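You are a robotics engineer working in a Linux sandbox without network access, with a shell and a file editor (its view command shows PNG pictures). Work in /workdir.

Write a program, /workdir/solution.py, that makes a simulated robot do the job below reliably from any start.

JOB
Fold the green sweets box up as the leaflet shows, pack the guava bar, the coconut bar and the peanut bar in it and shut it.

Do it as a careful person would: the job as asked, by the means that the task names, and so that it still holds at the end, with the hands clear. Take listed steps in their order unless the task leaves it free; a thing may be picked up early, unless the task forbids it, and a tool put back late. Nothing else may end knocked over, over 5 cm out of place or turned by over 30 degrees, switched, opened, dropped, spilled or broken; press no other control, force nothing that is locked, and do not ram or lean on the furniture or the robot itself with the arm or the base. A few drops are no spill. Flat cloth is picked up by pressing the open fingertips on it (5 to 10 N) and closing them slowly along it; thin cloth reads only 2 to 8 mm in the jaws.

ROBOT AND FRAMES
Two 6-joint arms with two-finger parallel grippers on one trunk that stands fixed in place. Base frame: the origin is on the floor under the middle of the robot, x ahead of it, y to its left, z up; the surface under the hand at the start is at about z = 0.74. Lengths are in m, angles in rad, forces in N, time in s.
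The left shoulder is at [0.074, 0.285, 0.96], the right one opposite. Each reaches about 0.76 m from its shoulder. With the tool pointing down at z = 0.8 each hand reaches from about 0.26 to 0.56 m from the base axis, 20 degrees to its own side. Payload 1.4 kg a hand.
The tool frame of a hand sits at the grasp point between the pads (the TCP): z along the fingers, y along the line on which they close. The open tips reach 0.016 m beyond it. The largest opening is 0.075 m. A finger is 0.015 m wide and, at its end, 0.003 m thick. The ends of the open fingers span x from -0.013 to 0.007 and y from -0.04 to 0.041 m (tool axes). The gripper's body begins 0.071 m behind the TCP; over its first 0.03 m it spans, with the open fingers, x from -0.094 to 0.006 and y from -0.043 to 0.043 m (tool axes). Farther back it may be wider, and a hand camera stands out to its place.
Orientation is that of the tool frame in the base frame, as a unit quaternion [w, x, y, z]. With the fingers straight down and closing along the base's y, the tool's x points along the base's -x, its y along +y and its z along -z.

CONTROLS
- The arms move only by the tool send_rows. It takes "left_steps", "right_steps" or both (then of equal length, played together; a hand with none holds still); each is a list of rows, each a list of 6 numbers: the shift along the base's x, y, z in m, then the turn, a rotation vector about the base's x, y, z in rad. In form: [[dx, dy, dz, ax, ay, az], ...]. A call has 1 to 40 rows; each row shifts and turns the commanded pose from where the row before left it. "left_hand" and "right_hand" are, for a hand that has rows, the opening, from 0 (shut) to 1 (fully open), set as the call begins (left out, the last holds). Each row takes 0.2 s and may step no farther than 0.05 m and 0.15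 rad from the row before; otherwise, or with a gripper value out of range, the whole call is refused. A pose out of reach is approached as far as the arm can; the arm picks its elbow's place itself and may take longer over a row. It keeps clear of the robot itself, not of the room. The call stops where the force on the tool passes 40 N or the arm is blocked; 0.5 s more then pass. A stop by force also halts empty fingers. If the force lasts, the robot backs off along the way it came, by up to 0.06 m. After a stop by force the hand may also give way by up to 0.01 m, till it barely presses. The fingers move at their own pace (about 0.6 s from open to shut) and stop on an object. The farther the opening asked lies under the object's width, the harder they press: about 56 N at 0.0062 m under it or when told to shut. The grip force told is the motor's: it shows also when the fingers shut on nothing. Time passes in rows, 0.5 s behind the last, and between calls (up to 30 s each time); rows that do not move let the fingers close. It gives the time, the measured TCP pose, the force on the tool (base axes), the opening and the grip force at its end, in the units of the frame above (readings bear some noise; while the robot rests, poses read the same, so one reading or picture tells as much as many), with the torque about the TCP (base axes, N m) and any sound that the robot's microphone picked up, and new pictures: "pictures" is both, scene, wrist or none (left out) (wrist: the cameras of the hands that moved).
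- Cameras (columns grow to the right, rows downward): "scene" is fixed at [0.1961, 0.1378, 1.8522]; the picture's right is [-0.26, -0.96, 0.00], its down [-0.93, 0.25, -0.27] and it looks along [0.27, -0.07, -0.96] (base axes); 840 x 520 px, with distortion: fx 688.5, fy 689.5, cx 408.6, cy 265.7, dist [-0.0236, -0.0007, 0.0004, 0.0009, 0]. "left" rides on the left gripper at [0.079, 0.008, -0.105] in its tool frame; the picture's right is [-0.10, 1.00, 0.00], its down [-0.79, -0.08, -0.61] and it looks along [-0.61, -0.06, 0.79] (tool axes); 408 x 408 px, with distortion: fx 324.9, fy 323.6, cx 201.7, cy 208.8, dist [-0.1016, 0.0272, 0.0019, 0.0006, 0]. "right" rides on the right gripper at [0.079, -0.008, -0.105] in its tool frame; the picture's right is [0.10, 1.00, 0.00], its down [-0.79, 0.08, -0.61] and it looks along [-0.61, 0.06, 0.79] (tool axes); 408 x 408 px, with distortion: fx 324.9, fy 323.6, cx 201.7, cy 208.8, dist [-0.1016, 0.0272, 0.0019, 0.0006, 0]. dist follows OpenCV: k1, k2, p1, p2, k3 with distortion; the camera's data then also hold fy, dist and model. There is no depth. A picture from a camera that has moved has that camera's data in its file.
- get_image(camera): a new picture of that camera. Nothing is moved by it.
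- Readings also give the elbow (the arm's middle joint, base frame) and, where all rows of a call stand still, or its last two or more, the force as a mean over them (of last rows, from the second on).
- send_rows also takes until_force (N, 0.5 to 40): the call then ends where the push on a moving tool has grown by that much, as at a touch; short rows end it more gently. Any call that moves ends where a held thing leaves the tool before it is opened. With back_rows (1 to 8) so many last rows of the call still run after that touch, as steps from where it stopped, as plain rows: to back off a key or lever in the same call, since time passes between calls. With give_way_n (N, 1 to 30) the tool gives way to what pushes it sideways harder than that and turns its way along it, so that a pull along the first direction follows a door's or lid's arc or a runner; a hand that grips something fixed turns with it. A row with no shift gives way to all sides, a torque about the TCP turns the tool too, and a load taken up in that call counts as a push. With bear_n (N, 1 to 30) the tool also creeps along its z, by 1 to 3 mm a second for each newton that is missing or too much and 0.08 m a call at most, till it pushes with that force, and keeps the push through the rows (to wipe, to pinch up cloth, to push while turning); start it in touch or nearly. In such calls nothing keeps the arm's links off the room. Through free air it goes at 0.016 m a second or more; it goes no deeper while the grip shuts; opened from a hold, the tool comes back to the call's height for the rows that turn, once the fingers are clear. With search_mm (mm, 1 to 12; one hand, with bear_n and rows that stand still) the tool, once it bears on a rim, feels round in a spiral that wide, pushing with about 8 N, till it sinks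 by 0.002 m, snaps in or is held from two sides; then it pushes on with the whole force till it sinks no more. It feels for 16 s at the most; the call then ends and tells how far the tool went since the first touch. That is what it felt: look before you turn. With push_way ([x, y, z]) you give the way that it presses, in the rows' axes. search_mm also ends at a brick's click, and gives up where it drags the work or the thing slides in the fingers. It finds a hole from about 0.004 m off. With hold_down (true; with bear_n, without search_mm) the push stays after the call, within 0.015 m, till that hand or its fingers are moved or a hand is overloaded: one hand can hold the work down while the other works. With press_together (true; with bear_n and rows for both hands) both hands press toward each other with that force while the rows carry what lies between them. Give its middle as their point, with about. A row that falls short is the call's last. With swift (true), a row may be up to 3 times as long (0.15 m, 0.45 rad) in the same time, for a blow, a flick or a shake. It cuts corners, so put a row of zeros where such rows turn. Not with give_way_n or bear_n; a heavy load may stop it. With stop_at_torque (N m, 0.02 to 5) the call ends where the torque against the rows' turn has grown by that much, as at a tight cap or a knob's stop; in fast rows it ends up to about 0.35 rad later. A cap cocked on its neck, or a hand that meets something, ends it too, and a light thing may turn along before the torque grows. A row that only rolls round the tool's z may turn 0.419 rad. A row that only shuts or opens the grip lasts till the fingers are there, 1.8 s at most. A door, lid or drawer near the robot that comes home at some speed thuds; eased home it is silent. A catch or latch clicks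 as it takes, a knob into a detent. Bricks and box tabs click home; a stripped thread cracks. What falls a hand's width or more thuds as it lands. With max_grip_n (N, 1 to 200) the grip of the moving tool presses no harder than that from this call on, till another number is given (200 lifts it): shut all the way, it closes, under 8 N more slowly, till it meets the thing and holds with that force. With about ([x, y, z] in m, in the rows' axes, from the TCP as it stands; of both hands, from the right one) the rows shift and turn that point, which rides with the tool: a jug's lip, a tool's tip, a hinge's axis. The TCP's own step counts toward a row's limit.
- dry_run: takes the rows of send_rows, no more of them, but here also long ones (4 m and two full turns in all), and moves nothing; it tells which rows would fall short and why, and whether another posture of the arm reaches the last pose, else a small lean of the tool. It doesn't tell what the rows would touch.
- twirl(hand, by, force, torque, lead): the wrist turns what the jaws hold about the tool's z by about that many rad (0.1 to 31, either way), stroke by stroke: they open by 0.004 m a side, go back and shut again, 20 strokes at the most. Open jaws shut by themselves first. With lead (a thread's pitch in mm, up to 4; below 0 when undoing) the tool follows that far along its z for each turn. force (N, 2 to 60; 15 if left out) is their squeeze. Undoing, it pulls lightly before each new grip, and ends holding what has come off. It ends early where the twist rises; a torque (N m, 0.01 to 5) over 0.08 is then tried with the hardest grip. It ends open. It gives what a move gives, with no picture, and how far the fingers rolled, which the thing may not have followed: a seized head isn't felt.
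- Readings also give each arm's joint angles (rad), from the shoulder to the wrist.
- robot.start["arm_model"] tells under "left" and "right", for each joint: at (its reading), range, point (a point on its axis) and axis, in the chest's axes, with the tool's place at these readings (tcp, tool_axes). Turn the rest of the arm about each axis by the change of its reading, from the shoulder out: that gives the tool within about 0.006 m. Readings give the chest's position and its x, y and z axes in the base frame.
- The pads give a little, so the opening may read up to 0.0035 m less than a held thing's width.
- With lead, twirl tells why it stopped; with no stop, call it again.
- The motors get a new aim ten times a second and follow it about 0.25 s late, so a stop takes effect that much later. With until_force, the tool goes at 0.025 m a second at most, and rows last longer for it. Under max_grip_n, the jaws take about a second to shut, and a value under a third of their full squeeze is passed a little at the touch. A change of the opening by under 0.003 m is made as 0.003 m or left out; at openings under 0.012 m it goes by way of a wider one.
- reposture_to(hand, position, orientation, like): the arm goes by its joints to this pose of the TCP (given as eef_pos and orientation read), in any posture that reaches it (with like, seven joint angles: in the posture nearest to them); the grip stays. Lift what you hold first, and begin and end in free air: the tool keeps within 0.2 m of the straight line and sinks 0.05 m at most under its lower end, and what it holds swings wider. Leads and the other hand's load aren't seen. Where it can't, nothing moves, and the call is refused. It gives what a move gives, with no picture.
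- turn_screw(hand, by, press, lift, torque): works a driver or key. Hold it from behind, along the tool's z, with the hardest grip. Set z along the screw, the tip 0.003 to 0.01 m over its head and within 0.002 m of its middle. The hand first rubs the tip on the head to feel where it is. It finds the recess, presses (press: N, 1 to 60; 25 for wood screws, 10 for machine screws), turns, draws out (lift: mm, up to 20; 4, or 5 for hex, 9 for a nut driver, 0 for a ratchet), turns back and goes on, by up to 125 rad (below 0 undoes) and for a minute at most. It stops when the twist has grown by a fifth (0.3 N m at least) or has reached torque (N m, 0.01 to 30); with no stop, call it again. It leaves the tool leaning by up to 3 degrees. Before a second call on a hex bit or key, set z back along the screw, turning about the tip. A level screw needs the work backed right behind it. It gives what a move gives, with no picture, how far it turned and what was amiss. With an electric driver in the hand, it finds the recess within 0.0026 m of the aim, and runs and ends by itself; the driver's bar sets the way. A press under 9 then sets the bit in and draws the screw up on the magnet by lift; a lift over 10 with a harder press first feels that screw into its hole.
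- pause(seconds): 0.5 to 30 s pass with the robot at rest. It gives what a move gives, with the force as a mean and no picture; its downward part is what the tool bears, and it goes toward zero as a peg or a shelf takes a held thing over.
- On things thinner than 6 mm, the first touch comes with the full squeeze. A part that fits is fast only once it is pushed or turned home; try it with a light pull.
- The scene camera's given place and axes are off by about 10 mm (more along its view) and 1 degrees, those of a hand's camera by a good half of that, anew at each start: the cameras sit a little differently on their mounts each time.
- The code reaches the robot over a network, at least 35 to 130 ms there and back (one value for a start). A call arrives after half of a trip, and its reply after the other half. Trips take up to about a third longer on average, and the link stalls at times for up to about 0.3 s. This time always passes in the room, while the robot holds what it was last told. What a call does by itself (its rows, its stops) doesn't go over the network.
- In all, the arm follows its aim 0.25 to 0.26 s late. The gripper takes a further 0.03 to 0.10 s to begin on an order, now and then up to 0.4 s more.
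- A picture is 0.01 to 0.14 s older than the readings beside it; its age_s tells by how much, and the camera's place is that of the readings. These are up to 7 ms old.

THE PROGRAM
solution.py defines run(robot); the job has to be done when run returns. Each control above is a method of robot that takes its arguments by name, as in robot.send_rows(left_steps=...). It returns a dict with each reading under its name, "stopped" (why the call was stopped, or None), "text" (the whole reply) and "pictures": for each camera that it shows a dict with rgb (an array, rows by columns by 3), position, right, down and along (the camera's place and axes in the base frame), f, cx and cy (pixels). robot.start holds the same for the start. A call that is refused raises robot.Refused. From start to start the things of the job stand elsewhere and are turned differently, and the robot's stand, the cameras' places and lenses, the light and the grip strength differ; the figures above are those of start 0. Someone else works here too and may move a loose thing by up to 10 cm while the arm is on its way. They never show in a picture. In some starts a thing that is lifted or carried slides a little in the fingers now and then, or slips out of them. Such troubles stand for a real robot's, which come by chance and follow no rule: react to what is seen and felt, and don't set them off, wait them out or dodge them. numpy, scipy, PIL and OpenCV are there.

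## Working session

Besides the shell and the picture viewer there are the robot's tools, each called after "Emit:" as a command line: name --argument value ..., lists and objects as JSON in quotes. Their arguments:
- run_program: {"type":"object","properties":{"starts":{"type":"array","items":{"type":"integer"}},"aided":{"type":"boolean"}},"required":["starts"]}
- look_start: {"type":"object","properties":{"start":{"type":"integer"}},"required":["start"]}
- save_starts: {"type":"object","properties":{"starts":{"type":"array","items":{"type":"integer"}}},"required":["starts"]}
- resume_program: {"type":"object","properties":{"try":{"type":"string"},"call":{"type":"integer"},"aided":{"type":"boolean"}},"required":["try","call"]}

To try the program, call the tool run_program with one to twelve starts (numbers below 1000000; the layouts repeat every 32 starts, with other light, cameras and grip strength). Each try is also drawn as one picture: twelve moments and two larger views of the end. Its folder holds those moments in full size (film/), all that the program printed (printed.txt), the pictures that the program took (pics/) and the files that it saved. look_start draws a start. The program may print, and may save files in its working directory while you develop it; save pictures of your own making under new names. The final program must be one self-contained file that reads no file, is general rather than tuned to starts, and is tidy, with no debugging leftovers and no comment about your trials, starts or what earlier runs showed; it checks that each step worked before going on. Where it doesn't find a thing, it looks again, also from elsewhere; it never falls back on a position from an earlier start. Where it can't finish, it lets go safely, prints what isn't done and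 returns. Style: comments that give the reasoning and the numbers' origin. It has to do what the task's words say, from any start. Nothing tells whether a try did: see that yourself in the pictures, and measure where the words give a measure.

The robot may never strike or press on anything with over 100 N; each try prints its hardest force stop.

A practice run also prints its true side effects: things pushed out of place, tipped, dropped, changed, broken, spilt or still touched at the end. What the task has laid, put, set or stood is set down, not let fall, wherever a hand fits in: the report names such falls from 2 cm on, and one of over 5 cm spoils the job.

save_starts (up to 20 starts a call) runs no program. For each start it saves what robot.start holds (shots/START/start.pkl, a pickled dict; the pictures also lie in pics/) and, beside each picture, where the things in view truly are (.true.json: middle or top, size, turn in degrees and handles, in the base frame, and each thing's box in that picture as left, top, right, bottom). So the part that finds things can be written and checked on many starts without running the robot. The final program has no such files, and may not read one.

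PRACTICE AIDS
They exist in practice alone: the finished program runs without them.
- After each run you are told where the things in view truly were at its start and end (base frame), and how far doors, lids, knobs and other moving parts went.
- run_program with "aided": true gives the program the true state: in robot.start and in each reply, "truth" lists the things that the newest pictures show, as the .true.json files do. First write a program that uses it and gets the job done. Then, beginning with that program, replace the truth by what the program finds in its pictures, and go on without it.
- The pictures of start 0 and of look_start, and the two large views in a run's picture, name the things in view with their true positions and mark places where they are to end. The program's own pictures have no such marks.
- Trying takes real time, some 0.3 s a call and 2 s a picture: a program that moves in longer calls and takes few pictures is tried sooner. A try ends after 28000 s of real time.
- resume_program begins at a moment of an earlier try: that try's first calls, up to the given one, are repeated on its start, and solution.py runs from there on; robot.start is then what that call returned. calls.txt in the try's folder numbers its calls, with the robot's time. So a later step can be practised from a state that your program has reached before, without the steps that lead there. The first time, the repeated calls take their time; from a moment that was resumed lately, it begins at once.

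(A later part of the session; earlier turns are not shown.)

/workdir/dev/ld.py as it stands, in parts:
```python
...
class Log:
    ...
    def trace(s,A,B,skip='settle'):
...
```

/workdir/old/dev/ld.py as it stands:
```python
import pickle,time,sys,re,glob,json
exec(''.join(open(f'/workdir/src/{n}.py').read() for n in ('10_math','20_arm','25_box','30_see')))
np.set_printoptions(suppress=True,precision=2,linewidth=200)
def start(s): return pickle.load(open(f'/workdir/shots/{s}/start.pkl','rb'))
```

```bash
cd /workdir && cat dev/ld.py | head -150; sed -n 1,200p dev/hooks.py
```

```text
import pickle,time,sys,re,glob,json,os
exec(''.join(open(f).read() for f in sorted(glob.glob('/workdir/src/*.py')))+'RESUME=None\n'+open('/workdir/dev/wrap.py').read())
def start(s): return pickle.load(open(f'/workdir/shots/{s}/start.pkl','rb'))
def overlay(view,box,camera=None,zoom=2,reach=3):
    camera=camera or view.camera
    im=cv2.resize(view.picture['rgb'][...,::-1],None,fx=zoom,fy=zoom,interpolation=cv2.INTER_CUBIC).copy()
    pts,out,panel,sc,miss=match_borders(view,view.tints,camera,box,reach)
    for p,m in zip(view.project(pts,camera),miss):
        cv2.circle(im,tuple(np.rint((p+.5)*zoom-.5).astype(int)),1,(255,255,0) if abs(m)<1.5 else (0,0,255),-1)
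    return im
def sheet(ims,cols,out='/workdir/v/m.png'):
    ims=list(ims); ims+=[np.zeros_like(ims[0])]*(-len(ims)%cols)
    cv2.imwrite(out,np.vstack([np.hstack(ims[i:i+cols]) for i in range(0,len(ims),cols)]))
class Log:
    def __init__(s,run): s.dir=sorted(glob.glob(f'/workdir/runs/{run}*'),key=len)[0]; s.log=pickle.load(open(s.dir+'/log.pkl','rb')); s.tap=Tap(None,s.log[:1])
    def job(s,n,after=False):
        j=Job(s.tap); r=s.log[n]; restore(j,r.get('after',r['state']) if after else r['state'],s.log)
        for a in j.arms: a.read(r)
        return j
    def views(s,n):
        j=s.job(n); r=_unpack(s.log[n]); return [View(a,r['pictures'][a.name]) for a in j.arms if a.name in r['pictures']]
    def truth(s,n): return Tap(None,s.log[:n+1])
    def find(s,text,pics=False): return [n for n,r in enumerate(s.log) if text in r.get('where','') and (r['pictures'] or not pics)]
    def trace(s,A,B,skip='settle'):
        f=lambda v:','.join('%.0f'%u for u in v); T=s.truth(A-1); last=dict(T.A); lb=None
        for n in range(A,min(B+1,len(s.log))):
            r=s.log[n]; T.note(r)
            if r['where'].startswith(skip) and n+1<len(s.log) and s.log[n+1]['where'].startswith(skip): continue
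            j=s.job(n); b=j.box; t=[]; loc=lambda p:(p-b.place)@b.axes
            for a in j.arms:
                if a.name+'_steps' in r['call'] and (np.abs(r['call'][a.name+'_steps']).max()>1e-5 or a.name+'_hand' in r['call']):
                    t+=[a.name[0].upper(),f(loc(a.pose()[0])),'g',f(loc(a.pose(a.goal)[0])),'F',f(np.array(r[a.name+'_ft_force'])@b.axes),'w%.0f'%a.width]
            for k in CREASES:
                if abs(T.A.get(k,0)-last.get(k,0))>2.5: last[k]=T.A[k]; t.append(f'{short(k)}{T.A[k]:.0f}')
            tr=T.T.get('green sweets box')
            if tr:
                now=np.r_[true_spot(T),tr['centre'][2]*1000-741,tr['tilt']]
                if lb is None or np.abs(wrap(now-lb)).max()>1.5: lb=now; t.append('box '+f(now))
            print(n,r['where'].split()[0],*t,'STOP' if r['stopped'] else '',r.get('heard') or '')
def bar_overlay(v,b,size=110,zoom=3):
    c=v.project(b.place); ims=[]
    for src in (v.picture['rgb'][...,::-1].copy(),cv2.cvtColor(((verdict(v,b.name).prod(2)+1)*127).astype(np.uint8),cv2.COLOR_GRAY2BGR)):
        im=cv2.warpAffine(src,np.array([[zoom,0,(size/2-c[0])*zoom],[0,zoom,(size/2-c[1])*zoom]]),(size*zoom,)*2,flags=cv2.INTER_CUBIC)
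        for z,col in ((1,(255,0,0)),(-1,(0,200,0))):
            p=v.project((np.array([[1,1,z],[1,-1,z],[-1,-1,z],[-1,1,z]])*BAR/2)@b.axes.T+b.place)
            cv2.polylines(im,[np.rint((p-c+size/2)*zoom).astype(np.int32)],True,col,1)
        ims.append(im)
    return np.hstack(ims)
def _hook(cls,name,after):
    f=getattr(cls,name) if cls else globals()[name]
    def g(*a,**k):
        r=f(*a,**k); after(r,*a,**k); TAP.log[-1]['after']=snap(TAP.job)
        return r
    setattr(cls,name,g) if cls else globals().__setitem__(name,g)
def _n(v): return ','.join('%.0f'%u for u in v)
_last={}
def _state(job):
    t=true_spot(TAP); e=job.box.spot; A=job.box.angles
    s=f'{TAP.n} t{TAP.last["t"]:.0f} {_n(e)}'
    if t is not None: s+=f' d{_n(np.r_[(e-t)[:2],wrap(e[2]-t[2])])}'
    for k in CREASES:
        a,b=A[k],TAP.A.get(k,A[k])
        if abs(a-b)>(11 if k in job.locked else 8): s+=f' {short(k)}{a:.0f}!{b:.0f}'
        elif abs(b-_last.get(k,0))>4: s+=f' {short(k)}{b:.0f}'; _last[k]=b
    return s
_hook(Job,'attempt',lambda r,job,what,step:print(step.__name__[:4] if 0 else ' '.join(w for w in what.split() if w not in('the','a'))[:14],_state(job)))
_hook(Job,'calibrate',lambda r,job,*a:print('cal',_state(job),len(job.sightings[-1][1])))
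def _bars(job):
    return ' '.join(f'{n[0]}({_n(b.spot)})'+(f'd({_n((b.spot-t)[:2])})' if (t:=true_spot(TAP,n+" bar")) is not None and length((b.spot-t)[:2])>20 else '') for n,b in job.bars.items())
_hook(Job,'find_bars',lambda r,job,*a:print(TAP.n,'bars',_bars(job)) if TAP.n<20 or 'd(' in _bars(job) else None)
_hook(None,'choose_stations',lambda r,job:print('W',job.crosswise) if length(job.crosswise-CROSSWISE) else None)
_hook(None,'park',lambda r,job,name,needed:print(TAP.n,'parked',name[0],_n(job.bars[name].spot)))
_hook(Job,'see',lambda r,job,*a:print(f'({r.seen}/{r.missing})',end=' ') if r.missing>0.12*r.seen else None)
```

```bash
cd /workdir && cat src/20_arm.py src/25_box.py src/10_math.py
```

```text
# ---------------------------------------------------------------- the arms

def picture_camera(picture):
    """The place and axes that the robot tells for a picture's camera."""
    axes = np.array([picture["right"], picture["down"], picture["along"]]).T
    return vec(*picture["position"]) * 1000 - TABLE * UP, Rotation.from_matrix(axes).as_matrix()


class Arm:
    """One arm's kinematics, with the errors between its motors' readings and its real pose.

    A pose is (middle between the fingertips, tool axes). Calibration fills in `errors`.
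    """

    JOINTS = [0, 1, 3, 4, 5, 6]     # the third of the seven readings is no joint on this robot
    FRICTION = vec(4, 14, 10, 6, 9, 8) / 1000       # rad by which a joint trails its command in free air
    STIFFNESS = vec(80, 80, 80, 10, 10, 10) * 1000  # N mm per rad, from pressing on the table
    SAG = vec(0, 2, 1, 12, 6, 0) / 1000             # rad per N m by which the links give beyond the motors
    SPARE = 0.07                                    # rad kept from each joint's end, to lead and press with
    TIP = 16                                        # from the TCP to the fingertips

    def __init__(self, name, start):
        model, chest = start["arm_model"][name], vec(*start["chest position"])
        self.name = name
        self.side = 1 if name == "left" else -1     # the sign of its shoulder's y
        self.zero = np.array(model["at"])[self.JOINTS]
        self.limits = np.array(model["range"])[self.JOINTS].T + [[self.SPARE], [-self.SPARE]]
        self.points = (np.array(model["point"])[self.JOINTS] + chest) * 1000 - TABLE * UP
        self.axes = unit(np.array(model["axis"])[self.JOINTS])
        self.skew = cross(np.eye(3), self.axes[:, None])
        self.tool = Rotation.from_matrix(np.array(model["tool_axes"]).T).as_matrix()
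        self.tip = (np.array(model["tcp"]) + chest) * 1000 - TABLE * UP + self.tool[:, 2] * self.TIP
        self.errors = np.zeros((3, 6))              # the camera's shift and turn; the joints' offsets; their sag
        self.table_colour = None                    # as this arm's camera sees it
        self.carries = None                         # the bar in its fingers
        self.read(start)
        self.forget_command()
        place, tool = self.chain(self.q)[:2]
        camera = picture_camera(start["pictures"][name])
        self.bracket = tool.T @ (camera[0] - place), tool.T @ camera[1]

    def read(self, reply):
        self.q = np.array(reply[self.name + "_joint angles"])[self.JOINTS]
        self.width = reply[self.name + "_gripper_width"] * 1000
        self.grip = reply[self.name + "_grip_force"]

    def forget_command(self):
        self.command = self.q.copy()                # what the motors were last told
        self.goal = self.q.copy()                   # where they were meant to get by that
        self.lead = np.zeros(6)                     # the share of the command that beats friction
        self.push = np.zeros(6)                     # the force and torque that the fingertips are to exert

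    def chain(self, q):
        """Fingertips, tool axes, and each joint's point and axis of an ideal arm; q may be a stack."""
        angle = (q - self.zero)[..., None, None]
        steps = np.eye(3) + np.sin(angle) * self.skew + (1 - np.cos(angle)) * (self.skew @ self.skew)
        rotation, shift, points, axes = np.broadcast_to(np.eye(3), (*q.shape[:-1], 3, 3)), 0, [], []
        for j in range(6):
            points.append(rotation @ self.points[j] + shift)
            axes.append(rotation @ self.axes[j])
            rotation = rotation @ steps[..., j, :, :]
            shift = points[j] - rotation @ self.points[j]
        return rotation @ self.tip + shift, rotation @ self.tool, np.stack(points, -2), np.stack(axes, -2)

    def weight(self, q):
        """Torque (N m) of the arm's own weight at each joint, from rough link masses (kg)."""
        place, tool, points, axes = self.chain(q)
        masses = vec(0, 1.2, 1.0, 0.4, 0.35, 0.6)[:, None]
        middles = points.copy()
        middles[..., 1:3, :] = (points[..., 1:3, :] + points[..., 2:4, :]) / 2
        middles[..., 3:5, :] = points[..., 4:6, :]
        middles[..., 5, :] = place + tool @ vec(-44, 0, -116)
        beyond = np.triu(np.ones((6, 6)))
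        lever = beyond @ (masses * middles) - beyond @ masses * points
        return (cross(lever, -9.81 * UP) * axes).sum(-1) / 1000

    def real(self, q):
        return self.chain(q + self.errors[1] + (self.SAG + self.errors[2]) * self.weight(q))

    def pose(self, q=None):
        return self.real(self.q if q is None else q)[:2]

    def mount(self):
        """The camera's place and axes in the tool's frame, from the fingertips."""
        place, axes = self.bracket
        return place + axes @ self.errors[0, :3], axes @ turn(self.errors[0, 3:])

    def camera(self, q):
        (place, tool), (shift, axes) = self.pose(q), self.mount()
        return place + tool @ shift, tool @ axes

    def jacobian(self, q):
        place, tool, points, axes = self.real(q)
        return place, tool, np.vstack([cross(axes, place - points).T, axes.T])

    def solve(self, pose, q=None, give=15):
        """The readings near q at which the hand really has this pose; None if there are none.

        Where a joint comes to its end, the fingertips still go to their place, and the hand may be
        turned by up to `give` degrees from what was asked.
        """
        if q is None:
            plane = heading(pose[0] - self.points[0])
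            q = vec(np.radians(plane), 0.5, 1.4, 1.0, 1.57, np.radians(plane - hand_angles(pose[1])[0]))
        low, high = self.limits
        weights = vec(1, 1, 1, 25, 25, 25)
        q = np.clip(q, low, high)
        for _ in range(30):
            place, tool, jacobian = self.jacobian(q)
            miss = np.r_[pose[0] - place, turn_of(pose[1] @ tool.T)]
            free = np.ones(6, bool)
            for _ in range(3):
                part = jacobian * weights[:, None] * free
                step = np.linalg.solve(part.T @ part + np.eye(6), part.T @ (miss * weights))
                stuck = ((q <= low) & (step < 0)) | ((q >= high) & (step > 0))
                if not stuck.any():
                    break
                free &= ~stuck
            size = np.abs(step).max()
            q = np.clip(q + step * min(1, 0.4 / (size + 1e-9)), low, high)
            if size < 0.002:
                return q if length(miss[:3]) < 3 and np.degrees(length(miss[3:])) < give + 0.3 else None
        return None

    def advance(self, q, push):
        """The row that takes the command on to these readings and this push."""
        before = self.chain(self.command)
        # Friction is met by leading each joint in the way that it is going.
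        self.lead = np.clip(self.lead + 1.5 * (q - self.goal), -self.FRICTION, self.FRICTION)
        bend = self.jacobian(q)[2].T @ push / self.STIFFNESS if push.any() else 0
        self.goal, self.push = q, push
        self.command = np.clip(q + self.lead + bend, *(self.limits + [[-0.8 * self.SPARE], [0.8 * self.SPARE]]))
        after = self.chain(self.command)
        shift = after[0] - before[0] - (after[1] - before[1])[:, 2] * self.TIP
        return np.r_[shift / 1000, turn_of(after[1] @ before[1].T)]

    def margin(self, q):
        """How far the tightest joint is from where it may go (rad)."""
        return np.minimum(q - self.limits[0], self.limits[1] - q).min()


# ---------------------------------------------------------------- the box

CARD = 3.0                          # the card's thickness; the creases bend about its middle
LEFT, RIGHT = -1, 1                 # the box's sides, as signs of its x
SIDES = (RIGHT, LEFT)


def make_panels():
    """Each panel's parent, a point of its crease, the way out from there, and its outline when flat.

    The box's frame: origin under the middle of the floor panel, y toward the lid, z up. The sizes were
    measured in hand-camera pictures of the flat blank.
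    """
    def mirrored(half):
        return half + [(-x, y) for x, y in half[::-1]]

    panels = {
        "floor": (None, (0, 0), (0, 1), mirrored([(83.2, -56.6), (83.2, 56.6)])),
        "front": ("floor", (0, -56.6), (0, -1),
                  mirrored([(5.4, -109.9), (9.6, -114), (11, -119.4), (79.8, -119.4), (79.8, -56.6)])),
        "back": ("floor", (0, 56.6), (0, 1), mirrored([(79.8, 56.6), (79.8, 119.4)])),
        "lid": ("back", (0, 119.4), (0, 1), mirrored([(72.1, 119.4), (72.1, 229.1)])),
        "tuck": ("lid", (0, 229.1), (0, 1),
                 mirrored([(67.3, 229.1), (67.3, 268.5), (64.4, 275.4), (60.2, 280.8), (54.5, 284.3), (48, 286.3)]))}
    ear = [(79.8, 59), (131, 59), (132.5, 63), (132.5, 101.6), (107.5, 115.6), (79.8, 117.3)]
    wing = [(72.1, 121.9), (73.9, 121.9), (88.9, 127), (102, 136.6), (116.4, 153.8), (126, 169.2), (126, 203.9),
            (72.1, 222.9)]
    for side in SIDES:
        for name, parent, crease, outline in (
                ("front ear", "front", 79.8, [(x, -y) for x, y in ear[::-1]]),
                ("back ear", "back", 79.8, ear),
                ("wing", "lid", 72.1, wing),
                ("outer", "floor", 83.2, [(83.2, -57.9), (146.3, -57.9), (146.3, 57.9), (83.2, 57.9)]),
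                ("top", ("outer", side), 146.3, [(146.3, -57.9), (152.9, -53.8), (152.9, 53.8), (146.3, 57.9)]),
                ("inner", ("top", side), 152.9, [(152.9, -53.8), (214.6, -50.7), (214.6, 50.7), (152.9, 53.8)])):
            panels[name, side] = (parent, (side * crease, 0), (side, 0), [(side * x, y) for x, y in outline[::side]])
    return {name: (parent, vec(*crease, CARD / 2), vec(*out, 0), np.array([(x, y, CARD / 2) for x, y in outline]))
            for name, (parent, crease, out, outline) in panels.items()}


PANELS = make_panels()
NAMES = list(PANELS)
CREASES = NAMES[1:]                 # a crease has the name of the panel that swings on it


def hangs_on(name, crease):
    return name is not None and (name == crease or hangs_on(PANELS[name][0], crease))


HANGS = np.array([[hangs_on(name, crease) for crease in CREASES] for name in NAMES])


def draw_plan():
    """The flat blank at two pixels a millimetre: each panel's number, and -1 beside the card."""
    plan = np.full((1200, 1200), -1, np.int8)
    for number, name in enumerate(NAMES):
        cv2.fillPoly(plan, [np.rint(PANELS[name][3][:, :2] * 2 + 600).astype(np.int32)], number)
    return plan


PLAN = draw_plan()


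def panel_at(points):
    cells = np.clip(points[..., :2] * 2 + 600.5, 0, 1199).astype(int)
    return PLAN[cells[..., 1], cells[..., 0]]


def edge_points():
    """Points every 4 mm round each panel: their place, the edge's direction, their panel, and if it is cut.

    A crease is listed once for either way that it may face.
    """
    found = []
    for number, name in enumerate(NAMES):
        outline = PANELS[name][3]
        for a, b in zip(outline, np.roll(outline, -1, 0)):
            along = unit(b - a)
            for distance in np.arange(3, length(b - a) - 2, 4):
                point = a + along * distance
                beyond = panel_at(point + cross(along, UP) * 1.2)
                neighbour = NAMES[beyond] if beyond >= 0 else "air"
                if neighbour == PANELS[name][0]:
                    found += [(point, along, number, False), (point, -along, number, False)]
                elif neighbour == "air" or PANELS[neighbour][0] != name:
                    found.append((point, along, number, True))
    return [np.array(column) for column in zip(*found)]


def face_points():
    """Points every 14 mm all over the blank, and their panels."""
    grid = np.mgrid[-210:211:14, -112:287:14, 0:1].reshape(3, -1).T + UP * CARD / 2
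    return grid[panel_at(grid) >= 0], panel_at(grid)[panel_at(grid) >= 0]


EDGES = edge_points()
FACES = face_points()


def fold(angles):
    """For creases bent by these angles (degrees), the panels' turns and shifts from their flat places."""
    turns, shifts = [np.eye(3)], [np.zeros(3)]
    for name in CREASES:
        parent, crease, out, _ = PANELS[name]
        bend = turn(cross(out, UP) * np.radians(angles.get(name, 0)))
        turns.append(turns[NAMES.index(parent)] @ bend)
        shifts.append(shifts[NAMES.index(parent)] + turns[NAMES.index(parent)] @ crease - turns[-1] @ crease)
    return np.array(turns), np.array(shifts)


def on_panel(name, x, y, angles, off=0):
    """Where the blank's point (x, y) lies, taken `off` out from the card's outer face, and the way inward."""
    turns, shifts = fold(angles)
    number = NAMES.index(name)
    return turns[number] @ vec(x, y, -off) + shifts[number], turns[number] @ UP


class Box:
    """Where the box lies and how its creases are bent."""

    def __init__(self, x, y, yaw, angles=()):
        self.place, self.axes = vec(x, y, 0), rot_z(yaw)
        self.angles = {name: 0.0 for name in CREASES} | dict(angles)

    @property
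    def spot(self):
        return vec(*self.place[:2], heading(self.axes[:, 0]))

    def bent(self, angles):
        """A copy, lying level, with some creases bent otherwise."""
        return Box(*self.spot, self.angles | angles)

    def panels(self):
        """The panels' turns and shifts from the flat blank to the robot's frame."""
        turns, shifts = fold(self.angles)
        return self.axes @ turns, shifts @ self.axes.T + self.place

    def faces(self):
        turns, shifts = self.panels()
        return np.einsum("nij,nj->ni", turns[FACES[1]], FACES[0]) + shifts[FACES[1]]

    def edges(self):
        turns, shifts = self.panels()
        return np.einsum("nij,nj->ni", turns[EDGES[2]], EDGES[0]) + shifts[EDGES[2]]

    def points(self):
        return np.vstack([self.faces(), self.edges()])

    def depths(self, eye, rays):
        """How far along each ray each panel lies; infinite where the ray passes it by."""
        turns, shifts = self.panels()
        eyes, ways = np.einsum("pji,pj->pi", turns, eye - shifts)[:, None], rays @ turns
        depth = (CARD / 2 - eyes[..., 2]) / (ways[..., 2] + 1e-9)
        hit = panel_at(eyes + ways * depth[..., None]) == np.arange(len(NAMES))[:, None]
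        return np.where(hit & (depth > 0), depth, np.inf)

    def borders(self, eye):
        """Where green borders on something else as seen from `eye`: points, ways outward, panels.

        That is so along the box's outline, and along its cut edges, which are brown.
        """
        _, along, panel, cut = EDGES
        points, turns = self.edges(), self.panels()[0][panel]
        along, face = np.einsum("nij,nj->ni", turns, along), turns[..., 2]
        distance = length(points - eye)
        rays = (points - eye) / distance[:, None]
        facing = -(rays * face).sum(1)
        out = unit(cross(rays, along)) * np.where(cut, np.sign(facing), 1)[:, None]
        points = points + np.where(cut[:, None], face * np.sign(facing)[:, None], out) * CARD / 2
        depths = self.depths(eye, unit(points + out * 2 - eye))
        depths[panel[cut], cut] = np.inf
        behind = depths.min(0) - distance
        shows_cut = cut & (-(rays * cross(along, face)).sum(1) * CARD > distance / 320)    # a pixel wide
        seen = np.where(np.isinf(behind), ~cut | (np.abs(facing) > 0.15), shows_cut & (behind > 6))
        return points[seen], out[seen], panel[seen]


import re
from contextlib import suppress
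from functools import cached_property
from typing import NamedTuple

import cv2
import numpy as np
from scipy import ndimage
from scipy.optimize import least_squares, minimize
from scipy.spatial.transform import Rotation

TABLE = 740.0                       # height of the table's top, from the task's sheet
UP = np.array([0.0, 0.0, 1.0])
DOWN = np.diag([-1.0, 1.0, -1.0])   # the tool with its fingers down, closing along y


class Trouble(Exception):
    """A step did not work."""


# ---------------------------------------------------------------- small geometry

def vec(*values):
    return np.array(values, float)


def length(v):
    return np.sqrt((v * v).sum(-1))


def unit(v):
    return v / (length(v)[..., None] + 1e-12)


def cross(a, b):
    return np.stack([a[..., 1] * b[..., 2] - a[..., 2] * b[..., 1],
                     a[..., 2] * b[..., 0] - a[..., 0] * b[..., 2],
                     a[..., 0] * b[..., 1] - a[..., 1] * b[..., 0]], -1)


def turn(rotvec):
    return cv2.Rodrigues(np.asarray(rotvec, float))[0]


def turn_of(matrix):
    return Rotation.from_matrix(matrix).as_rotvec()


def rot_x(degrees):
    return turn([np.radians(degrees), 0, 0])


def rot_z(degrees):
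    return turn([0, 0, np.radians(degrees)])


def heading(v):
    return np.degrees(np.arctan2(v[1], v[0]))


def wrap(degrees):
    return (degrees + 180) % 360 - 180


def hand(body, lean_x=0, lean_y=0):
    """Tool axes with the fingers down and the wrist leaning toward +x and +y by so many degrees.

    Each finger is a fin with one straight edge. Its slanted edge and the gripper's body point toward
    the heading `body`; the camera is on the other side and looks that way.
    """
    return turn(np.radians([-lean_y, lean_x, 0])) @ rot_z(body) @ DOWN


def hand_angles(axes):
    """The arguments of `hand` that give these tool axes."""
    back = -axes[:, 2]
    lean = unit(back[:2]) * np.degrees(np.arccos(np.clip(back[2], -1, 1)))
    return vec(heading(-(turn(np.radians([lean[1], -lean[0], 0])) @ axes)[:, 0]), *lean)
```

```bash
cd /workdir && dev/x <<'E'
for run,A,B in (('067_start93',505,540),('067_start92',574,609),('067_start94',506,537)):
    print('==',run); Log(run).trace(A,B)
E
```

```text
== 067_start93
505 shut_lid:19 L -160,71,113 g -160,70,110 F 1,-1,-1 w0 box 402,-17,-93,0,0  
506 shut_lid:20 L -110,79,44 g -110,78,41 F 1,-3,1 w0  
507 shut_lid:20 L -109,77,39 g -110,78,41 F -1,5,-3 w0  
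508 settle:11 L -111,78,42 g -110,78,41 F -0,3,-2 w0  
509 shut_lid:21 L -11,66,13 g -10,68,16 F -0,5,-3 w0  
510 settle:11 L -11,67,16 g -10,68,16 F -1,-3,0 w0  
511 shut_lid:26 R 99,66,262 g 100,66,261 F 2,-4,-3 w60  
512 shut_lid:27 R 2,65,239 g -0,66,236 F 2,-3,-2 w60  
513 shut_lid:27 R 1,66,234 g 0,66,236 F -0,1,0 w60  
514 settle:11 R 1,66,235 g 0,66,236 F 1,0,-2 w60  
515 shut_lid:29 R 1,41,190 g 0,44,188 F 1,-2,1 w60 L10 T64  
516 insist:2 R 3,33,169 g -0,38,162 F -0,0,6 w60 L15 T92  
517 insist:9 R 3,29,159 g -0,38,162 F 1,-3,6 w60 L18 T105  
518 insist:9 R 3,30,158 g -0,38,162 F -1,-1,5 w60 T108  
519 insist:9 R 2,35,159 g -0,38,162 F 2,-3,4 w60 T113  
520 insist:9 R -1,42,163 g -0,38,162 F 1,1,4 w60 L10 T116  
521 insist:2 R -1,16,150 g 0,15,146 F 0,0,1 w44 L15 T111 box 407,-17,-91,0,0  
522 insist:9 R -2,15,149 g 0,15,146 F 1,-1,0 w44  
523 insist:9 R -1,14,149 g 0,15,146 F -2,3,5 w44  
524 insist:2 R -1,-1,138 g 0,-3,131 F 1,-0,1 w40 L30  
525 insist:9 R -0,-2,136 g 0,-3,131 F -1,-0,3 w38 L32  
526 insist:9 R 0,-6,133 g 0,-3,131 F 0,-0,4 w38 L36 T108  
527 insist:9 R 1,-6,132 g 0,-3,131 F 1,-2,3 w38  
528 insist:9 R 1,-6,131 g 0,-3,131 F -1,0,4 w38  
529 insist:2 R 0,-29,100 g 0,-29,84 F 3,-5,11 w39 L59 T102  
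530 insist:9 R 1,-30,99 g 0,-29,84 F 2,-5,13 w39  
531 insist:9 R 1,-30,98 g 0,-29,84 F 2,-6,16 w39  
532 insist:9 R 2,-31,97 g 0,-29,84 F 2,-3,20 w39  
533 insist:9 R 4,-32,96 g 0,-29,84 F 2,-3,21 w39  
534 shut_lid:35 R 13,-54,71 g -0,-35,84 F 3,-2,1 w50 L83 T51 box 404,-23,-91,0,0  
535 shut_lid:38 R 6,-50,72 g -0,-47,67 F 1,-1,9 w60 L86  
536 shut_lid:39 R -1,-39,98 g -0,-42,92 F -0,0,0 w60 L67  
537 shut_lid:40 R 38,-59,145 g 40,-60,140 F -3,2,1 w60 L50  
538 shut_lid:41 L -160,72,114 g -160,70,110 F 0,5,-0 w0  
539 look:10 L -170,-94,195 g -170,-98,190 F 0,2,0 w75 R 179,-81,196 g 180,-82,190 F -1,2,1 w75  
540 pinch:3 R 66,-159,177 g 65,-159,175 F 0,1,1 w55  
== 067_start92
574 shut_lid:19 L -162,71,114 g -160,70,110 F 0,-4,1 w0 box 406,-19,-90,0,0  
575 shut_lid:20 L -111,79,43 g -110,78,41 F -1,-2,1 w0  
576 shut_lid:20 L -111,76,38 g -110,78,41 F -0,3,-3 w0  
578 settle:11 L -110,77,42 g -110,78,41 F -0,3,-1 w0  
579 shut_lid:21 L -12,65,11 g -10,68,16 F 0,4,-3 w0  
581 settle:11 L -10,68,15 g -10,68,16 F -1,-1,0 w0  
582 shut_lid:26 R 99,67,262 g 100,66,261 F 2,-3,-1 w60  
583 shut_lid:27 R -1,65,236 g -0,66,236 F 2,-3,-2 w60  
584 shut_lid:27 R -2,66,232 g -0,66,236 F 0,-0,-0 w60  
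585 settle:11 R -1,66,236 g -0,66,236 F 1,-1,-1 w60  
586 shut_lid:29 R -1,40,189 g 0,44,188 F -2,4,4 w60 L9 T71  
587 insist:2 R 1,32,164 g -0,38,162 F 1,-3,3 w60 L15 T98  
588 insist:9 R 1,32,161 g -0,38,162 F 0,-2,3 w60 T102  
589 insist:9 R 1,36,162 g -0,38,162 F -0,0,5 w60 T105  
590 insist:2 R -1,12,148 g 0,15,146 F -3,4,3 w44 L18 T109  
591 insist:9 R -1,12,148 g 0,15,146 F -1,2,4 w44  
592 insist:9 R -0,13,147 g 0,15,146 F -2,0,2 w44  
593 insist:2 R -1,1,141 g 0,-3,131 F -1,1,5 w39 L28  
594 insist:9 R 0,-6,135 g 0,-3,131 F -0,-1,3 w39 L34 T104  
595 insist:9 R -0,-9,133 g 0,-3,131 F -0,-1,4 w39  
596 insist:9 R 1,-8,132 g 0,-3,131 F 0,-1,5 w39 L37 T101  
597 insist:9 R 2,-7,132 g 0,-3,131 F -1,-1,7 w39  
598 insist:2 R -0,-37,84 g 0,-29,84 F -2,1,2 w39 L72 T90  
599 insist:9 R 2,-36,83 g 0,-29,84 F -1,-0,2 w39  
600 insist:9 R 2,-34,84 g 0,-29,84 F -2,-0,2 w39 T86 box 411,-20,-90,0,0  
601 insist:9 R 2,-33,84 g 0,-29,84 F 1,-2,1 w39  
602 insist:9 R 2,-33,85 g 0,-29,84 F 2,-3,2 w39  
603 shut_lid:35 R 2,-44,79 g -0,-35,84 F -0,1,1 w50 L78 T62  
604 shut_lid:38 R 2,-48,72 g -0,-47,67 F 1,-2,10 w60 L86 T47  
605 shut_lid:39 R -1,-40,96 g -0,-42,92 F 0,0,0 w60 L71  
606 shut_lid:40 R 38,-59,144 g 40,-60,140 F -2,2,0 w60 L50 box 409,-21,-89,0,0  
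607 shut_lid:41 L -158,74,115 g -160,70,110 F -0,3,-1 w0  
608 look:10 L -177,-84,197 g -179,-87,190 F 1,2,0 w75 R 173,-92,194 g 174,-92,190 F -1,1,1 w75  
609 pinch:3 R 65,-160,175 g 65,-161,174 F -0,1,2 w55  
== 067_start94
506 shut_lid:19 L -162,69,108 g -160,70,110 F -1,-4,1 w0 box 416,-24,-94,0,0  
507 shut_lid:20 L -109,78,39 g -110,78,41 F -1,-3,1 w0  
508 shut_lid:20 L -110,74,32 g -110,78,41 F -1,5,-2 w0  
509 settle:11 L -110,77,41 g -110,78,41 F 1,1,-1 w0  
510 shut_lid:21 L -13,66,12 g -10,68,16 F 0,4,-3 w0  
511 settle:11 L -11,67,15 g -10,68,16 F 1,3,-1 w0  
512 shut_lid:26 R 99,68,263 g 100,66,261 F 2,-5,-3 w60  
513 shut_lid:27 R -1,68,239 g -0,66,236 F 4,-5,-3 w60  
514 shut_lid:27 R -1,69,238 g 0,66,236 F 0,1,-1 w60  
515 settle:11 R 0,66,234 g 0,66,236 F -3,6,2 w60  
516 shut_lid:29 R 1,41,187 g 0,44,188 F -3,3,4 w60 L10 T70  
517 insist:2 R 3,31,165 g -0,38,162 F 0,-0,5 w60 L15 T96  
518 insist:9 R 3,31,158 g -0,38,162 F -0,0,6 w60 T108  
519 insist:9 R 2,33,159 g -0,38,162 F 1,-2,4 w60 T111  
520 insist:9 R 1,37,160 g -0,38,162 F -1,0,5 w60 T114  
521 insist:2 R -0,12,146 g 0,15,146 F -1,0,2 w44  
522 insist:2 R -1,5,141 g 0,-3,131 F -0,2,5 w38 L21 T121 box 414,-24,-94,0,0  
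523 insist:9 R -0,-4,135 g 0,-3,131 F -1,1,5 w38 L29 T118  
524 insist:9 R 1,-6,133 g 0,-3,131 F -1,1,6 w38  
525 insist:9 R 2,-6,132 g 0,-3,131 F 0,-0,4 w38 L32  
526 insist:9 R 2,-7,130 g 0,-3,131 F 0,-1,4 w38  
527 insist:2 R 1,-35,82 g 0,-29,84 F -0,1,2 w38 L71 T114  
528 insist:9 R 2,-35,83 g 0,-29,84 F 1,-0,2 w38  
529 insist:9 R 2,-33,83 g 0,-29,84 F 2,0,1 w38 box 416,-24,-94,0,0  
530 insist:9 R 0,-31,85 g 0,-29,84 F 1,-2,2 w37 T111 box 419,-23,-94,0,0  
531 shut_lid:35 R 3,-43,77 g -0,-35,84 F 2,-1,1 w50 L77 T100 box 415,-24,-93,0,0  
532 shut_lid:38 R 6,-49,66 g -0,-47,67 F 0,-2,10 w60 L92 T88  
533 shut_lid:39 R -0,-42,92 g 0,-42,92 F 1,-1,-0 w60  
534 shut_lid:40 R 41,-59,142 g 40,-60,140 F -2,2,1 w60  
535 shut_lid:41 L -157,74,115 g -160,70,110 F 1,4,-2 w0  
536 look:10 L -170,-96,197 g -172,-98,190 F 1,2,0 w75 R 178,-82,192 g 178,-82,190 F -2,1,1 w75  
```

```bash
cd /workdir && cat src/60_handle.py src/62_arrange.py src/75_pack.py src/45_table.py src/34_bars.py
```

```text
# ---------------------------------------------------------------- handling the bars

PACKING_LEAN = 32                   # toward the camera: that swings the gripper's body clear of the standing lid
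OPEN = 68                           # leaves 13 mm on either side of a bar
LOW = 28                            # a bar is carried just over the others, so it falls little if it slips


def grip(spot, lean, height=0):
    """The pose that holds a bar across its width, when it lies at this spot and height."""
    # The fingers end 3.5 mm over the ground; their low corner is 7 mm from their middle.
    return pose((*spot[:2], height + 3.5 + 7 * np.sin(np.radians(abs(lean)))), rot_z(spot[2]) @ hand(0, -lean))


def way_to_grip(job, name, leans):
    """An arm, a lean and the bar's spot, turned end for end if need be, for a grip that is free; or None."""
    bar, heights = job.bars[name], job.heights(without=name)
    near = job.left if bar.place[1] > job.box.place[1] else job.right
    for arm in (near, job.other(near)) if len(leans) > 1 else (near,):
        plane = heading(bar.place - arm.points[0])
        spots = sorted((bar.spot, bar.spot + 180 * UP), key=lambda spot: abs(wrap(spot[2] - plane)))
        for lean in leans:
            for spot in spots:
                if all(job.allows(arm, grip(spot, lean, height), heights, OPEN) for height in (0, 60)):
                    return arm, lean, spot
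    return None


def see_bar(job, name, view, aim):
    """See from close by that a bar lies about at this spot. Returns its exact spot, turned the same way round."""
    near = (length(CELLS - aim * (1, 1, 0)) < 40) & (job.table.support > 10)
    bar, shows = fit_bar(view, search_bar([view], name, near, aim[2] + np.arange(-12, 13, 6))[0])
    off = vec(*(bar.spot - aim)[:2], wrap(2 * (bar.spot - aim)[2]) / 2)
    if not shows or length(off[:2]) > 25 or abs(off[2]) > 15:
        raise Trouble(f"the {name} bar is not where it was")
    job.bars[name] = bar
    return aim + off


def draw_nearer(job, name):
    """Drag a bar that the fingers cannot get round toward the robot, with a fingertip on its top."""
    bar, heights = job.bars[name], job.heights(without=name)
    arm = job.left if bar.place[1] > 0 else job.right
    plane = heading(bar.place - arm.points[0])
    turns = (rot_z(plane) @ hand(body * arm.side, -lean) for lean in (25, 35, 45, 52) for body in (-70, 70))
    axes = next((axes for axes in turns if all(job.allows(arm, pose(bar.place + UP * height, axes), heights, 0)
                                               for height in (8, 60))), None)
    if axes is None:
        raise Trouble(f"the {name} bar is out of reach")
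    job.rest(job.other(arm))
    see_bar(job, name, *job.travel(arm, pose(bar.place + UP * 60, axes), opening=0, look=True), bar.spot)
    bar = job.bars[name]
    free = ndimage.distance_transform_edt(heights == 0)
    way = max((rot_z(plane + bend) @ vec(-80, 0, 0) for bend in (0, -30, 30, -60, 60)),
              key=lambda way: min(free[cell_of(bar.points() + way)].min(), 6))
    top = pose(bar.place + UP * BAR[2] / 2, axes)
    job.move(arm, shifted(top, z=10), step=15)
    job.settle(arm)
    job.move(arm, shifted(top, force=-3 * UP), shifted(top, force=unit(way) * 2 - 3 * UP),
             shifted(top, *way, force=unit(way) * 2 - 3 * UP), shifted(top, *way[:2], 40), step=8)
    bar.place = bar.place + way


def pick_up(job, name, leans):
    """Take a bar a little off the table. Returns the arm, its lean and the bar's spot."""
    for _ in range(3):
        if way := way_to_grip(job, name, leans):
            break
        draw_nearer(job, name)
        job.find_bars()
    else:
        raise Trouble(f"the {name} bar cannot be gripped")
    arm, lean, spot = way
    job.rest(job.other(arm))
    # The second look comes at the last moment, as somebody may move the bar meanwhile.
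    spot = see_bar(job, name, *job.travel(arm, grip(spot, lean, 60), opening=OPEN, max_grip_n=200, look=True), spot)
    job.move(arm, grip(spot, lean, 24), step=15)
    job.settle(arm)
    spot = see_bar(job, name, *job.move(arm, look=True), spot)
    job.move(arm, grip(spot, lean, 20), grip(spot, lean), step=10)
    job.move(arm, opening=0, max_grip_n=4, wait=8)          # soft sweets dent from 7 N on
    arm.carries = name
    check_grip(arm)
    job.move(arm, grip(spot, lean, LOW), step=10)
    check_grip(arm)
    return arm, lean, spot


def holds_bar(arm):
    return arm.carries and abs(arm.width - BAR[1]) < 5 and arm.grip > 1.5


def check_grip(arm):
    if not holds_bar(arm):
        raise Trouble(f"the {arm.carries} bar is not in the fingers")


def carry(job, arm, lean, start, goal):
    """Take the held bar to another spot, as low as the way allows, along a line or else a curve."""
    heights, shares = job.heights(without=arm.carries), np.linspace(0, 1, 13)[1:, None]
    outline = Bar("", np.zeros(3), np.eye(3)).points()
    plane = heading(goal - arm.points[0])
    way = goal - (*start[:2], plane + wrap(start[2] - plane))       # the wrist cannot turn round behind
    for height in (LOW, 80, 130):
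        for paces in ((1, 1, 1), (1, 1, 0.4), (1, 1, 2.5), (0.3, 1, 1), (0.3, 2.5, 2.5)):
            spots = goal - way * (1 - shares ** paces)
            poses = [grip(spot, lean, height) for spot in spots]
            if (heights[cell_of(laid(outline, spots))] % UNKNOWN).max() < height - 5 and \
                    all(job.allows(arm, step, heights % UNKNOWN, BAR[1], give=8) for step in poses):
                job.move(arm, grip(start, lean, height), *poses, step=20)
                return check_grip(arm)
    put_down(job, arm, grip(start, lean))
    raise Trouble("there is no way to carry the bar")


def put_down(job, arm, goal, opening=58):
    job.move(arm, shifted(goal, z=12), step=15)
    job.settle(arm)
    job.move(arm, shifted(goal, z=-1.5), step=5)
    check_grip(arm)
    arm.carries = None
    job.move(arm, opening=opening, wait=3)
    job.move(arm, shifted(goal, z=70), step=20, max_grip_n=200)


def park(job, name, needed):
    """Lay a bar down off the needed part of the table, pointing at the robot, where it is easy to take."""
    arm, lean, start = pick_up(job, name, (0, -16, 16, PACKING_LEAN))
    others = [job.box.points()] + [bar.points() for other, bar in job.bars.items() if other != name]
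    room = np.minimum(np.minimum(needed, job.table.support - 10), distance_to(np.vstack(others)) - 25)
    spots = np.mgrid[360:501:20, 260:501:15, 0:1].reshape(3, -1).T * vec(1, arm.side, 1)
    tightest = room[cell_of(laid(Bar("", np.zeros(3), np.eye(3)).points(), spots))].min(1)
    goal = spots[(np.minimum(tightest, 30) - length(spots) / 30).argmax()]
    carry(job, arm, lean, start, goal)
    put_down(job, arm, grip(goal, lean))
    see_bar(job, name, *job.move(arm, opening=OPEN, look=True), goal)


# ---------------------------------------------------------------- arranging the table

# The front and back walls are raised with the blank lying crosswise, the lid to the right, so that each
# wall faces one arm. For the rest the lid points away from the robot, and each side faces one arm.
CROSSWISE = vec(390, 20, -180)
LENGTHWISE = vec(408, -20, -90)


def choose_stations(job):
    """Shift both places of work toward the robot or its right, if things stand near them."""
    outline = outline_of(Box(0, 0, 0))
    swept = np.vstack([laid(outline, CROSSWISE),
                       *laid(outline[outline[:, 1] < 175], between(CROSSWISE, LENGTHWISE, 8))])
    shifts = np.mgrid[-40:1:10, -60:1:20].reshape(2, -1).T
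    tight = np.maximum(0, 35 - job.table.room[cell_of(swept + shifts[:, None])].min(1))
    shift = vec(*shifts[(tight + length(shifts) / 10).argmin()], 0)
    job.crosswise, job.lengthwise = CROSSWISE + shift, LENGTHWISE + shift * 0.7


def needed_room(job, spots=None):
    """A map of the distance from all that the blank and the low parts of the hands will pass over.

    spots: the way that the flat blank has still to go; None when the walls are up.
    """
    def lane(x, y, spot):
        return laid(np.mgrid[x[0]:x[1]:8, y[0]:y[1]:8].reshape(2, -1).T, spot)

    flat, points = Box(0, 0, 0).points(), [lane((-290, 291), (-70, 71), job.lengthwise),
                                           lane((-190, 191), (-130, 131), job.lengthwise)]
    if spots is not None:
        points += [*laid(flat, spots), lane((-100, 41), (-190, 401), job.crosswise), laid(flat, job.crosswise),
                   *laid(flat[flat[:, 1] < 120], between(job.crosswise, job.lengthwise, 12))]
    return distance_to(np.vstack(points))


def make_room(job, needed):
    """Move aside the bars that lie in the way."""
    for name in sorted(job.bars, key=lambda name: -abs(job.bars[name].place[1])):
        for tries_left in range(5, -1, -1):
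            if needed[cell_of(job.bars[name].points())].min() > 12:
                break
            if not tries_left:
                raise Trouble(f"the {name} bar is in the way")
            if not job.tried(f"move the {name} bar aside", lambda job: park(job, name, needed)):
                job.find_bars()


def is_at(job, spot, distance=15, degrees=5):
    return length((job.box.spot - spot)[:2]) < distance and abs(wrap(job.box.spot[2] - spot[2])) < degrees


def finger_tracks(job, spots):
    """The ways of two points of the blank, one for each hand, as it goes through these spots.

    They have to be about 240 mm apart: on the middle panels alone, the fingertips slip before the blank turns.
    """
    inland = ndimage.distance_transform_edt(PLAN >= 0)[tuple((FACES[0][:, 1::-1] * 2 + 600).astype(int).T)] > 38
    tracks, costs = laid(FACES[0][inland], spots), []
    for arm in job.arms:
        ideal = np.c_[np.clip(spots[:, 0] + 10, 380, 440), spots[:, 1] + 120 * arm.side]
        too_far = np.maximum(length(tracks - arm.points[0, :2]).max(0) - 550, 0)
        too_near = np.maximum(325 - tracks[..., 0].min(0), 0)
        costs.append(0.3 * length(tracks - ideal[:, None]).max(0) + 3 * (too_far + too_near))
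    gaps = tracks[::3, :, None] - tracks[::3, None]
    pairs = np.add.outer(*costs) + np.maximum(240 - length(gaps[0]), 0) + 3 * np.maximum(120 - gaps[..., 1].min(0), 0)
    return [tracks[:, point] for point in np.unravel_index(pairs.argmin(), pairs.shape)]


def slide_blank(job):
    """Slide the flat blank a stretch toward its crosswise place, with a fingertip of each hand on it."""
    spots = route(job.box, job.crosswise, job.table.room)
    make_room(job, needed_room(job, spots))
    # The soft arms let the blank lag by about 5 mm and 9 degrees. One stroke turns it by 55 at the most.
    spots = spots[:sum(np.ptp(spots[:count + 1, 2]) <= 55 for count in range(len(spots)))]
    lag = np.clip(spots[-1] - spots[max(0, len(spots) - 6)], (-5, -5, -9), (5, 5, 9))
    press, friction, stages = 7, 0.45, []
    for arm, track in zip(job.arms, finger_tracks(job, np.vstack([spots, spots[-1] + lag / 2, spots[-1] + lag]))):
        # The wrists lean apart, and toward their shoulders where the way is far.
        home = arm.points[0, :2] - track
        toward = unit(home.mean(0)) * np.clip((length(home).max() - 430) / 5, 0, 28)
        axes = hand(-20 * arm.side, toward[0], (15 + 0.6 * abs(toward[1])) * arm.side)
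        track = np.c_[track, np.full(len(track), CARD - 1)]
        pulls = unit(np.gradient(track, axis=0)) * friction * press - press * UP
        first, last = pose(track[0], axes), pose(track[-1], axes)
        stages.append(([shifted(first, z=70), shifted(first, z=30)], [first, shifted(first, force=-press * UP)],
                       [pose(point, axes, pull) for point, pull in zip(track, pulls)]
                       + [shifted(last, force=-press * UP), last, shifted(last, z=60)]))
    above, down, along = zip(*stages)
    job.confirm(job.move_both(*above, opening=0, look=True), loose=8)
    job.move_both(*down, step=6)
    job.move_both(*along, step=20, ramp=8)          # one row for each spot, so the hands keep in step
    job.box = Box(*spots[-1])


def carry_box(job):
    """Take the box by its front wall to its lengthwise place."""
    holder, spots = Hand(job, job.right), route(job.box, job.lengthwise, job.table.room)
    job.working = {"front": 88}
    job.rest(job.left)
    held = holder.pinch_front(20, lean=20)
    poses = [holder.placed(shifted(held, z=2), Box(*spot)) for spot in spots]
    job.move(job.right, *poses, shifted(poses[-1], z=-2), step=15)
    job.box = Box(*spots[-1], job.box.angles)
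    holder.let_go()


# ---------------------------------------------------------------- packing

def place_in_box(job):
    """Where the next bar goes (x, height): beside the others if a finger has room between them, else on top."""
    if not job.packed:
        return -27, CARD
    taken = np.vstack([*job.packed.values()])[:, 0]
    for side in SIDES:
        # Half a bar and a finger take 27 mm; from x = 32 on, the outer finger's flank would rub on the wall.
        nearest = (taken * side).max() + 27
        if nearest < 32:
            return side * min(nearest + 5, 32), CARD
    layers = 1 if np.ptp(taken) > 1.8 * BAR[1] else len(job.packed)
    return (taken.min() + taken.max()) / 2, CARD + layers * BAR[2]


def pack(job, name):
    """Lay a bar in the box, lifting it no sooner and no higher than the walls ask."""
    if way_to_grip(job, name, (PACKING_LEAN,)) is None:
        park(job, name, needed_room(job))
    arm, lean, start = pick_up(job, name, (PACKING_LEAN,))
    x, height = place_in_box(job)

    def spot(x, y):
        return job.box.spot + job.box.axes @ vec(x, y, 90)

    beside, over = spot(-150 * arm.side, -15), 80           # the walls are 64 mm high
    carry(job, arm, lean, start, beside)
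    job.move(arm, grip(beside, lean, over), step=20)
    check_grip(arm)
    job.move(arm, grip(spot(x, -15), lean, over), grip(spot(x, -6), lean, over - 6), step=20)
    job.settle(arm)
    put_down(job, arm, grip(spot(x, -3), lean, height), opening=50)


# ---------------------------------------------------------------- room on the table

def distance_to(points):
    """A map of how far each cell is from the nearest of these points."""
    empty = np.ones(CELLS.shape[:2], bool)
    empty[cell_of(points)] = False
    return ndimage.distance_transform_edt(empty) * CELL


class Table:
    """Maps of the table without the box and the bars, from views of it while the blank is flat.

    room: how far each cell is from anything that stands on the table or was not seen.
    support: how far it is from that and from the table's edge.
    """

    def __init__(self, views, blank):
        bare = ndimage.binary_opening(from_above(views, [verdict(view, "table") for view in views]) > 0, np.ones((4, 4)))
        under = distance_to(blank.points()) < 11
        patches = ndimage.label(bare | under)[0]
        bare &= patches == patches[cell_of(blank.place)]
        # Patches that are narrower than two bars are bars, shade or glare.
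        other = ~bare & ~under
        other &= ndimage.maximum_filter(ndimage.minimum_filter(other, 25), 35)
        # The patch that reaches from the robot's trunk to the table's near edge is only air.
        patches = ndimage.label(other & (CELLS[..., 0] < 400))[0]
        air = (patches == patches[cell_of(np.zeros(2))]) & (CELLS[..., 0] > 110)
        self.room = ndimage.distance_transform_edt(~other | air) * CELL
        self.support = ndimage.distance_transform_edt(~other) * CELL


def outside_of_hand(opening):
    """Points on the outside of a hand, in the tool's frame from the fingertips (measured in pictures)."""
    fin = ((0, -4), (8, -11), (16, -19), (27, -31), (38, -43), (48, -59), (58, -75), (66, -94))    # depth, slant
    fingers = [(x, side * (opening / 2 + thick), -depth) for depth, slant in fin for x in np.linspace(slant, 7, 5)
               for side in SIDES for thick in (0, 3 + 0.22 * depth)]
    blocks = np.mgrid[-94:7:6j, -43:43:5j, -87:-86], np.mgrid[70:100:3j, -23:23:3j, -148:-116:2j], \
        np.mgrid[-75:-13:3j, -31:31:3j, -230:-120:4j]        # the gripper's body, the camera and the wrist
    return np.vstack([fingers, *(block.reshape(3, -1).T for block in blocks)])


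UNKNOWN = 1000.0                    # the height given to all that is neither bare table nor the box or a bar


def too_low(goal, heights, opening=75):
    """By how much a hand at this pose would have to rise to clear a map of heights."""
    points = outside_of_hand(opening) @ goal[1].T + goal[0]
    return (heights[cell_of(points)] - np.maximum(points[:, 2], 0)).max()


def between(start, end, count):
    """So many spots (x, y, turn) evenly along the way from start to end, both included; these may be stacks."""
    way = (end - start) * (1, 1, 0) + wrap(end - start) * UP
    return start[..., None, :] + way[..., None, :] * np.linspace(0, 1, count)[:, None]


def laid(points, spots):
    """Where points of a thing come to lie when it is at each of these spots."""
    turned = np.exp(1j * np.radians(spots[..., 2:])) * (points[:, 0] + 1j * points[:, 1])
    return np.stack([turned.real, turned.imag], -1) + spots[..., None, :2]


def outline_of(box):
    """Some points of the box's cut edges, in its own frame."""
    return Box(0, 0, 0, box.angles).edges()[EDGES[3]][::5]


def route(box, goal, room):
    """Spots along a short way for the box, with one bend in it, that keeps its outline off things."""
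    start, outline = box.spot, outline_of(box)
    bends = np.vstack([goal, np.mgrid[310:471:40, -240:121:40, -180:180:15].reshape(3, -1).T])
    ways = np.concatenate([between(start, bends, 8), between(bends, goal, 8)[:, 1:]], 1)
    rims = laid(outline, ways)
    travel = length(np.diff(rims, axis=1)).max(2)
    tight = np.maximum(0, 45 - room[cell_of(rims[:, 1:])]) / 10
    bend = ways[(travel * (1 + tight.max(2) ** 2 + 0.1 * (tight ** 2).sum(2))).sum(1).argmin(), 7]
    legs = [(a, b, length(np.diff(laid(outline, between(a, b, 8)), axis=0)).sum(0).max())
            for a, b in ((start, bend), (bend, goal))]
    spots = np.vstack([start, *(between(a, b, int(rim / 15) + 2)[1:] for a, b, rim in legs if rim > 1)])
    spots[:, 2] = np.unwrap(spots[:, 2], period=360)
    return spots


# ---------------------------------------------------------------- seeing the bars

BARS = ("guava", "coconut", "peanut")
BAR = vec(85, 42, 17)               # a bar's length, width and height, measured in pictures


class Bar:
    """A bar's middle and axes: x along it, z out of its upper face."""

    def __init__(self, name, place, axes):
        self.name, self.place, self.axes = name, place, axes

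    @property
    def spot(self):
        return vec(*self.place[:2], heading(self.axes[:, 0]))

    def points(self):
        """Points all through the bar."""
        return (np.mgrid[-1:1:23j, -1:1:12j, -1:1:2j].reshape(3, -1).T * BAR / 2) @ self.axes.T + self.place


def search_bar(views, name, allowed, yaws=range(-90, 90, 6)):
    """The likeliest place of a bar among the allowed cells and turns, and by how much it stands out there."""
    votes = from_above(views, [verdict(view, name, -2) + np.float32((2, 0)) for view in views], BAR[2])
    square = np.mgrid[-16:17, -16:17, 0:1].transpose(1, 2, 3, 0)[:, :, 0] * CELL
    best = None, -np.inf
    for yaw in yaws:
        beyond = (np.abs(square @ rot_z(yaw)) - BAR / 2).max(2)
        face, ring = beyond < 0, (beyond > 3) & (beyond < 15)
        score = np.where(allowed, cv2.filter2D(votes, -1, face / face.sum() - ring / ring.sum()), -3)
        if score.max() > best[1]:
            best = Bar(name, CELLS.reshape(-1, 3)[score.argmax()] + UP * BAR[2] / 2, rot_z(yaw)), score.max()
    return best


def fit_bar(view, bar):
    """Shift and turn a bar onto its wrapper's outline.

    Returns the bar, and whether it shows there: at least two edges must, and all in view but one (shade may hide it).
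    """
    # Shade and glare tint the white wrapper and the table alike: so compare the two across each edge.
    image, camera = verdict(view, bar.name, -6 if bar.name == "coconut" else -1), view.camera
    image[..., 0] = cv2.morphologyEx(image.prod(2), cv2.MORPH_CLOSE, np.ones((5, 5)))     # without the print
    outs = np.array([(1, 0, 0), (-1, 0, 0), (0, 1, 0), (0, -1, 0)])[:, None]
    rim = (outs + cross(outs, UP) * np.linspace(-0.8, 0.8, 12)[:, None] + UP) * BAR / 2
    bands = outs * vec(0.8, 1.6, 2.5, 4, 6, 9)[:, None, None, None]

    def moved(x):
        return Bar(bar.name, bar.place + bar.axes @ vec(*x[:2], 0), bar.axes @ turn(UP * x[2] / 40))

    def contrast(x):
        """For each band, edge and point along it: the contrast, and whether it is in view."""
        # Inside lies the upper face. Outside begins at the foot of the sides that face the camera.
        trial = moved(x)
        facing = (((camera[0] - trial.place) @ trial.axes - rim) * outs).sum(2) > 0
        points = np.array([rim - bands, rim + bands - facing[..., None] * UP * BAR[2]])
        pixels = view.project(points @ trial.axes.T + trial.place, camera)
        inside, outside = sample(image, pixels.reshape(12, -1, 2)).reshape(2, 6, 4, 12, 2)
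        return np.clip((inside - outside)[..., 0] / 2, -1, 1), np.minimum(inside, outside)[..., 1]

    def cost(x):
        # What is out of view counts as nearly right, or the bar would be drawn into the picture.
        clear, shown = contrast(x)
        return ((0.8 - clear) * shown).sum()

    x = np.zeros(3)
    for size in (6, 2):
        options = {"initial_simplex": x + size * np.eye(4, 3), "xatol": 0.1, "fatol": 1}
        x = minimize(cost, x, method="Nelder-Mead", options=options).x
    clear, shown = (part[2:].mean(0) for part in contrast(x))
    in_view = shown.sum(1) > 5
    edges = (clear * shown).sum(1)[in_view] / shown.sum(1)[in_view]
    return moved(x), sum(edges > 0.3) >= max(2, len(edges) - 1)
```

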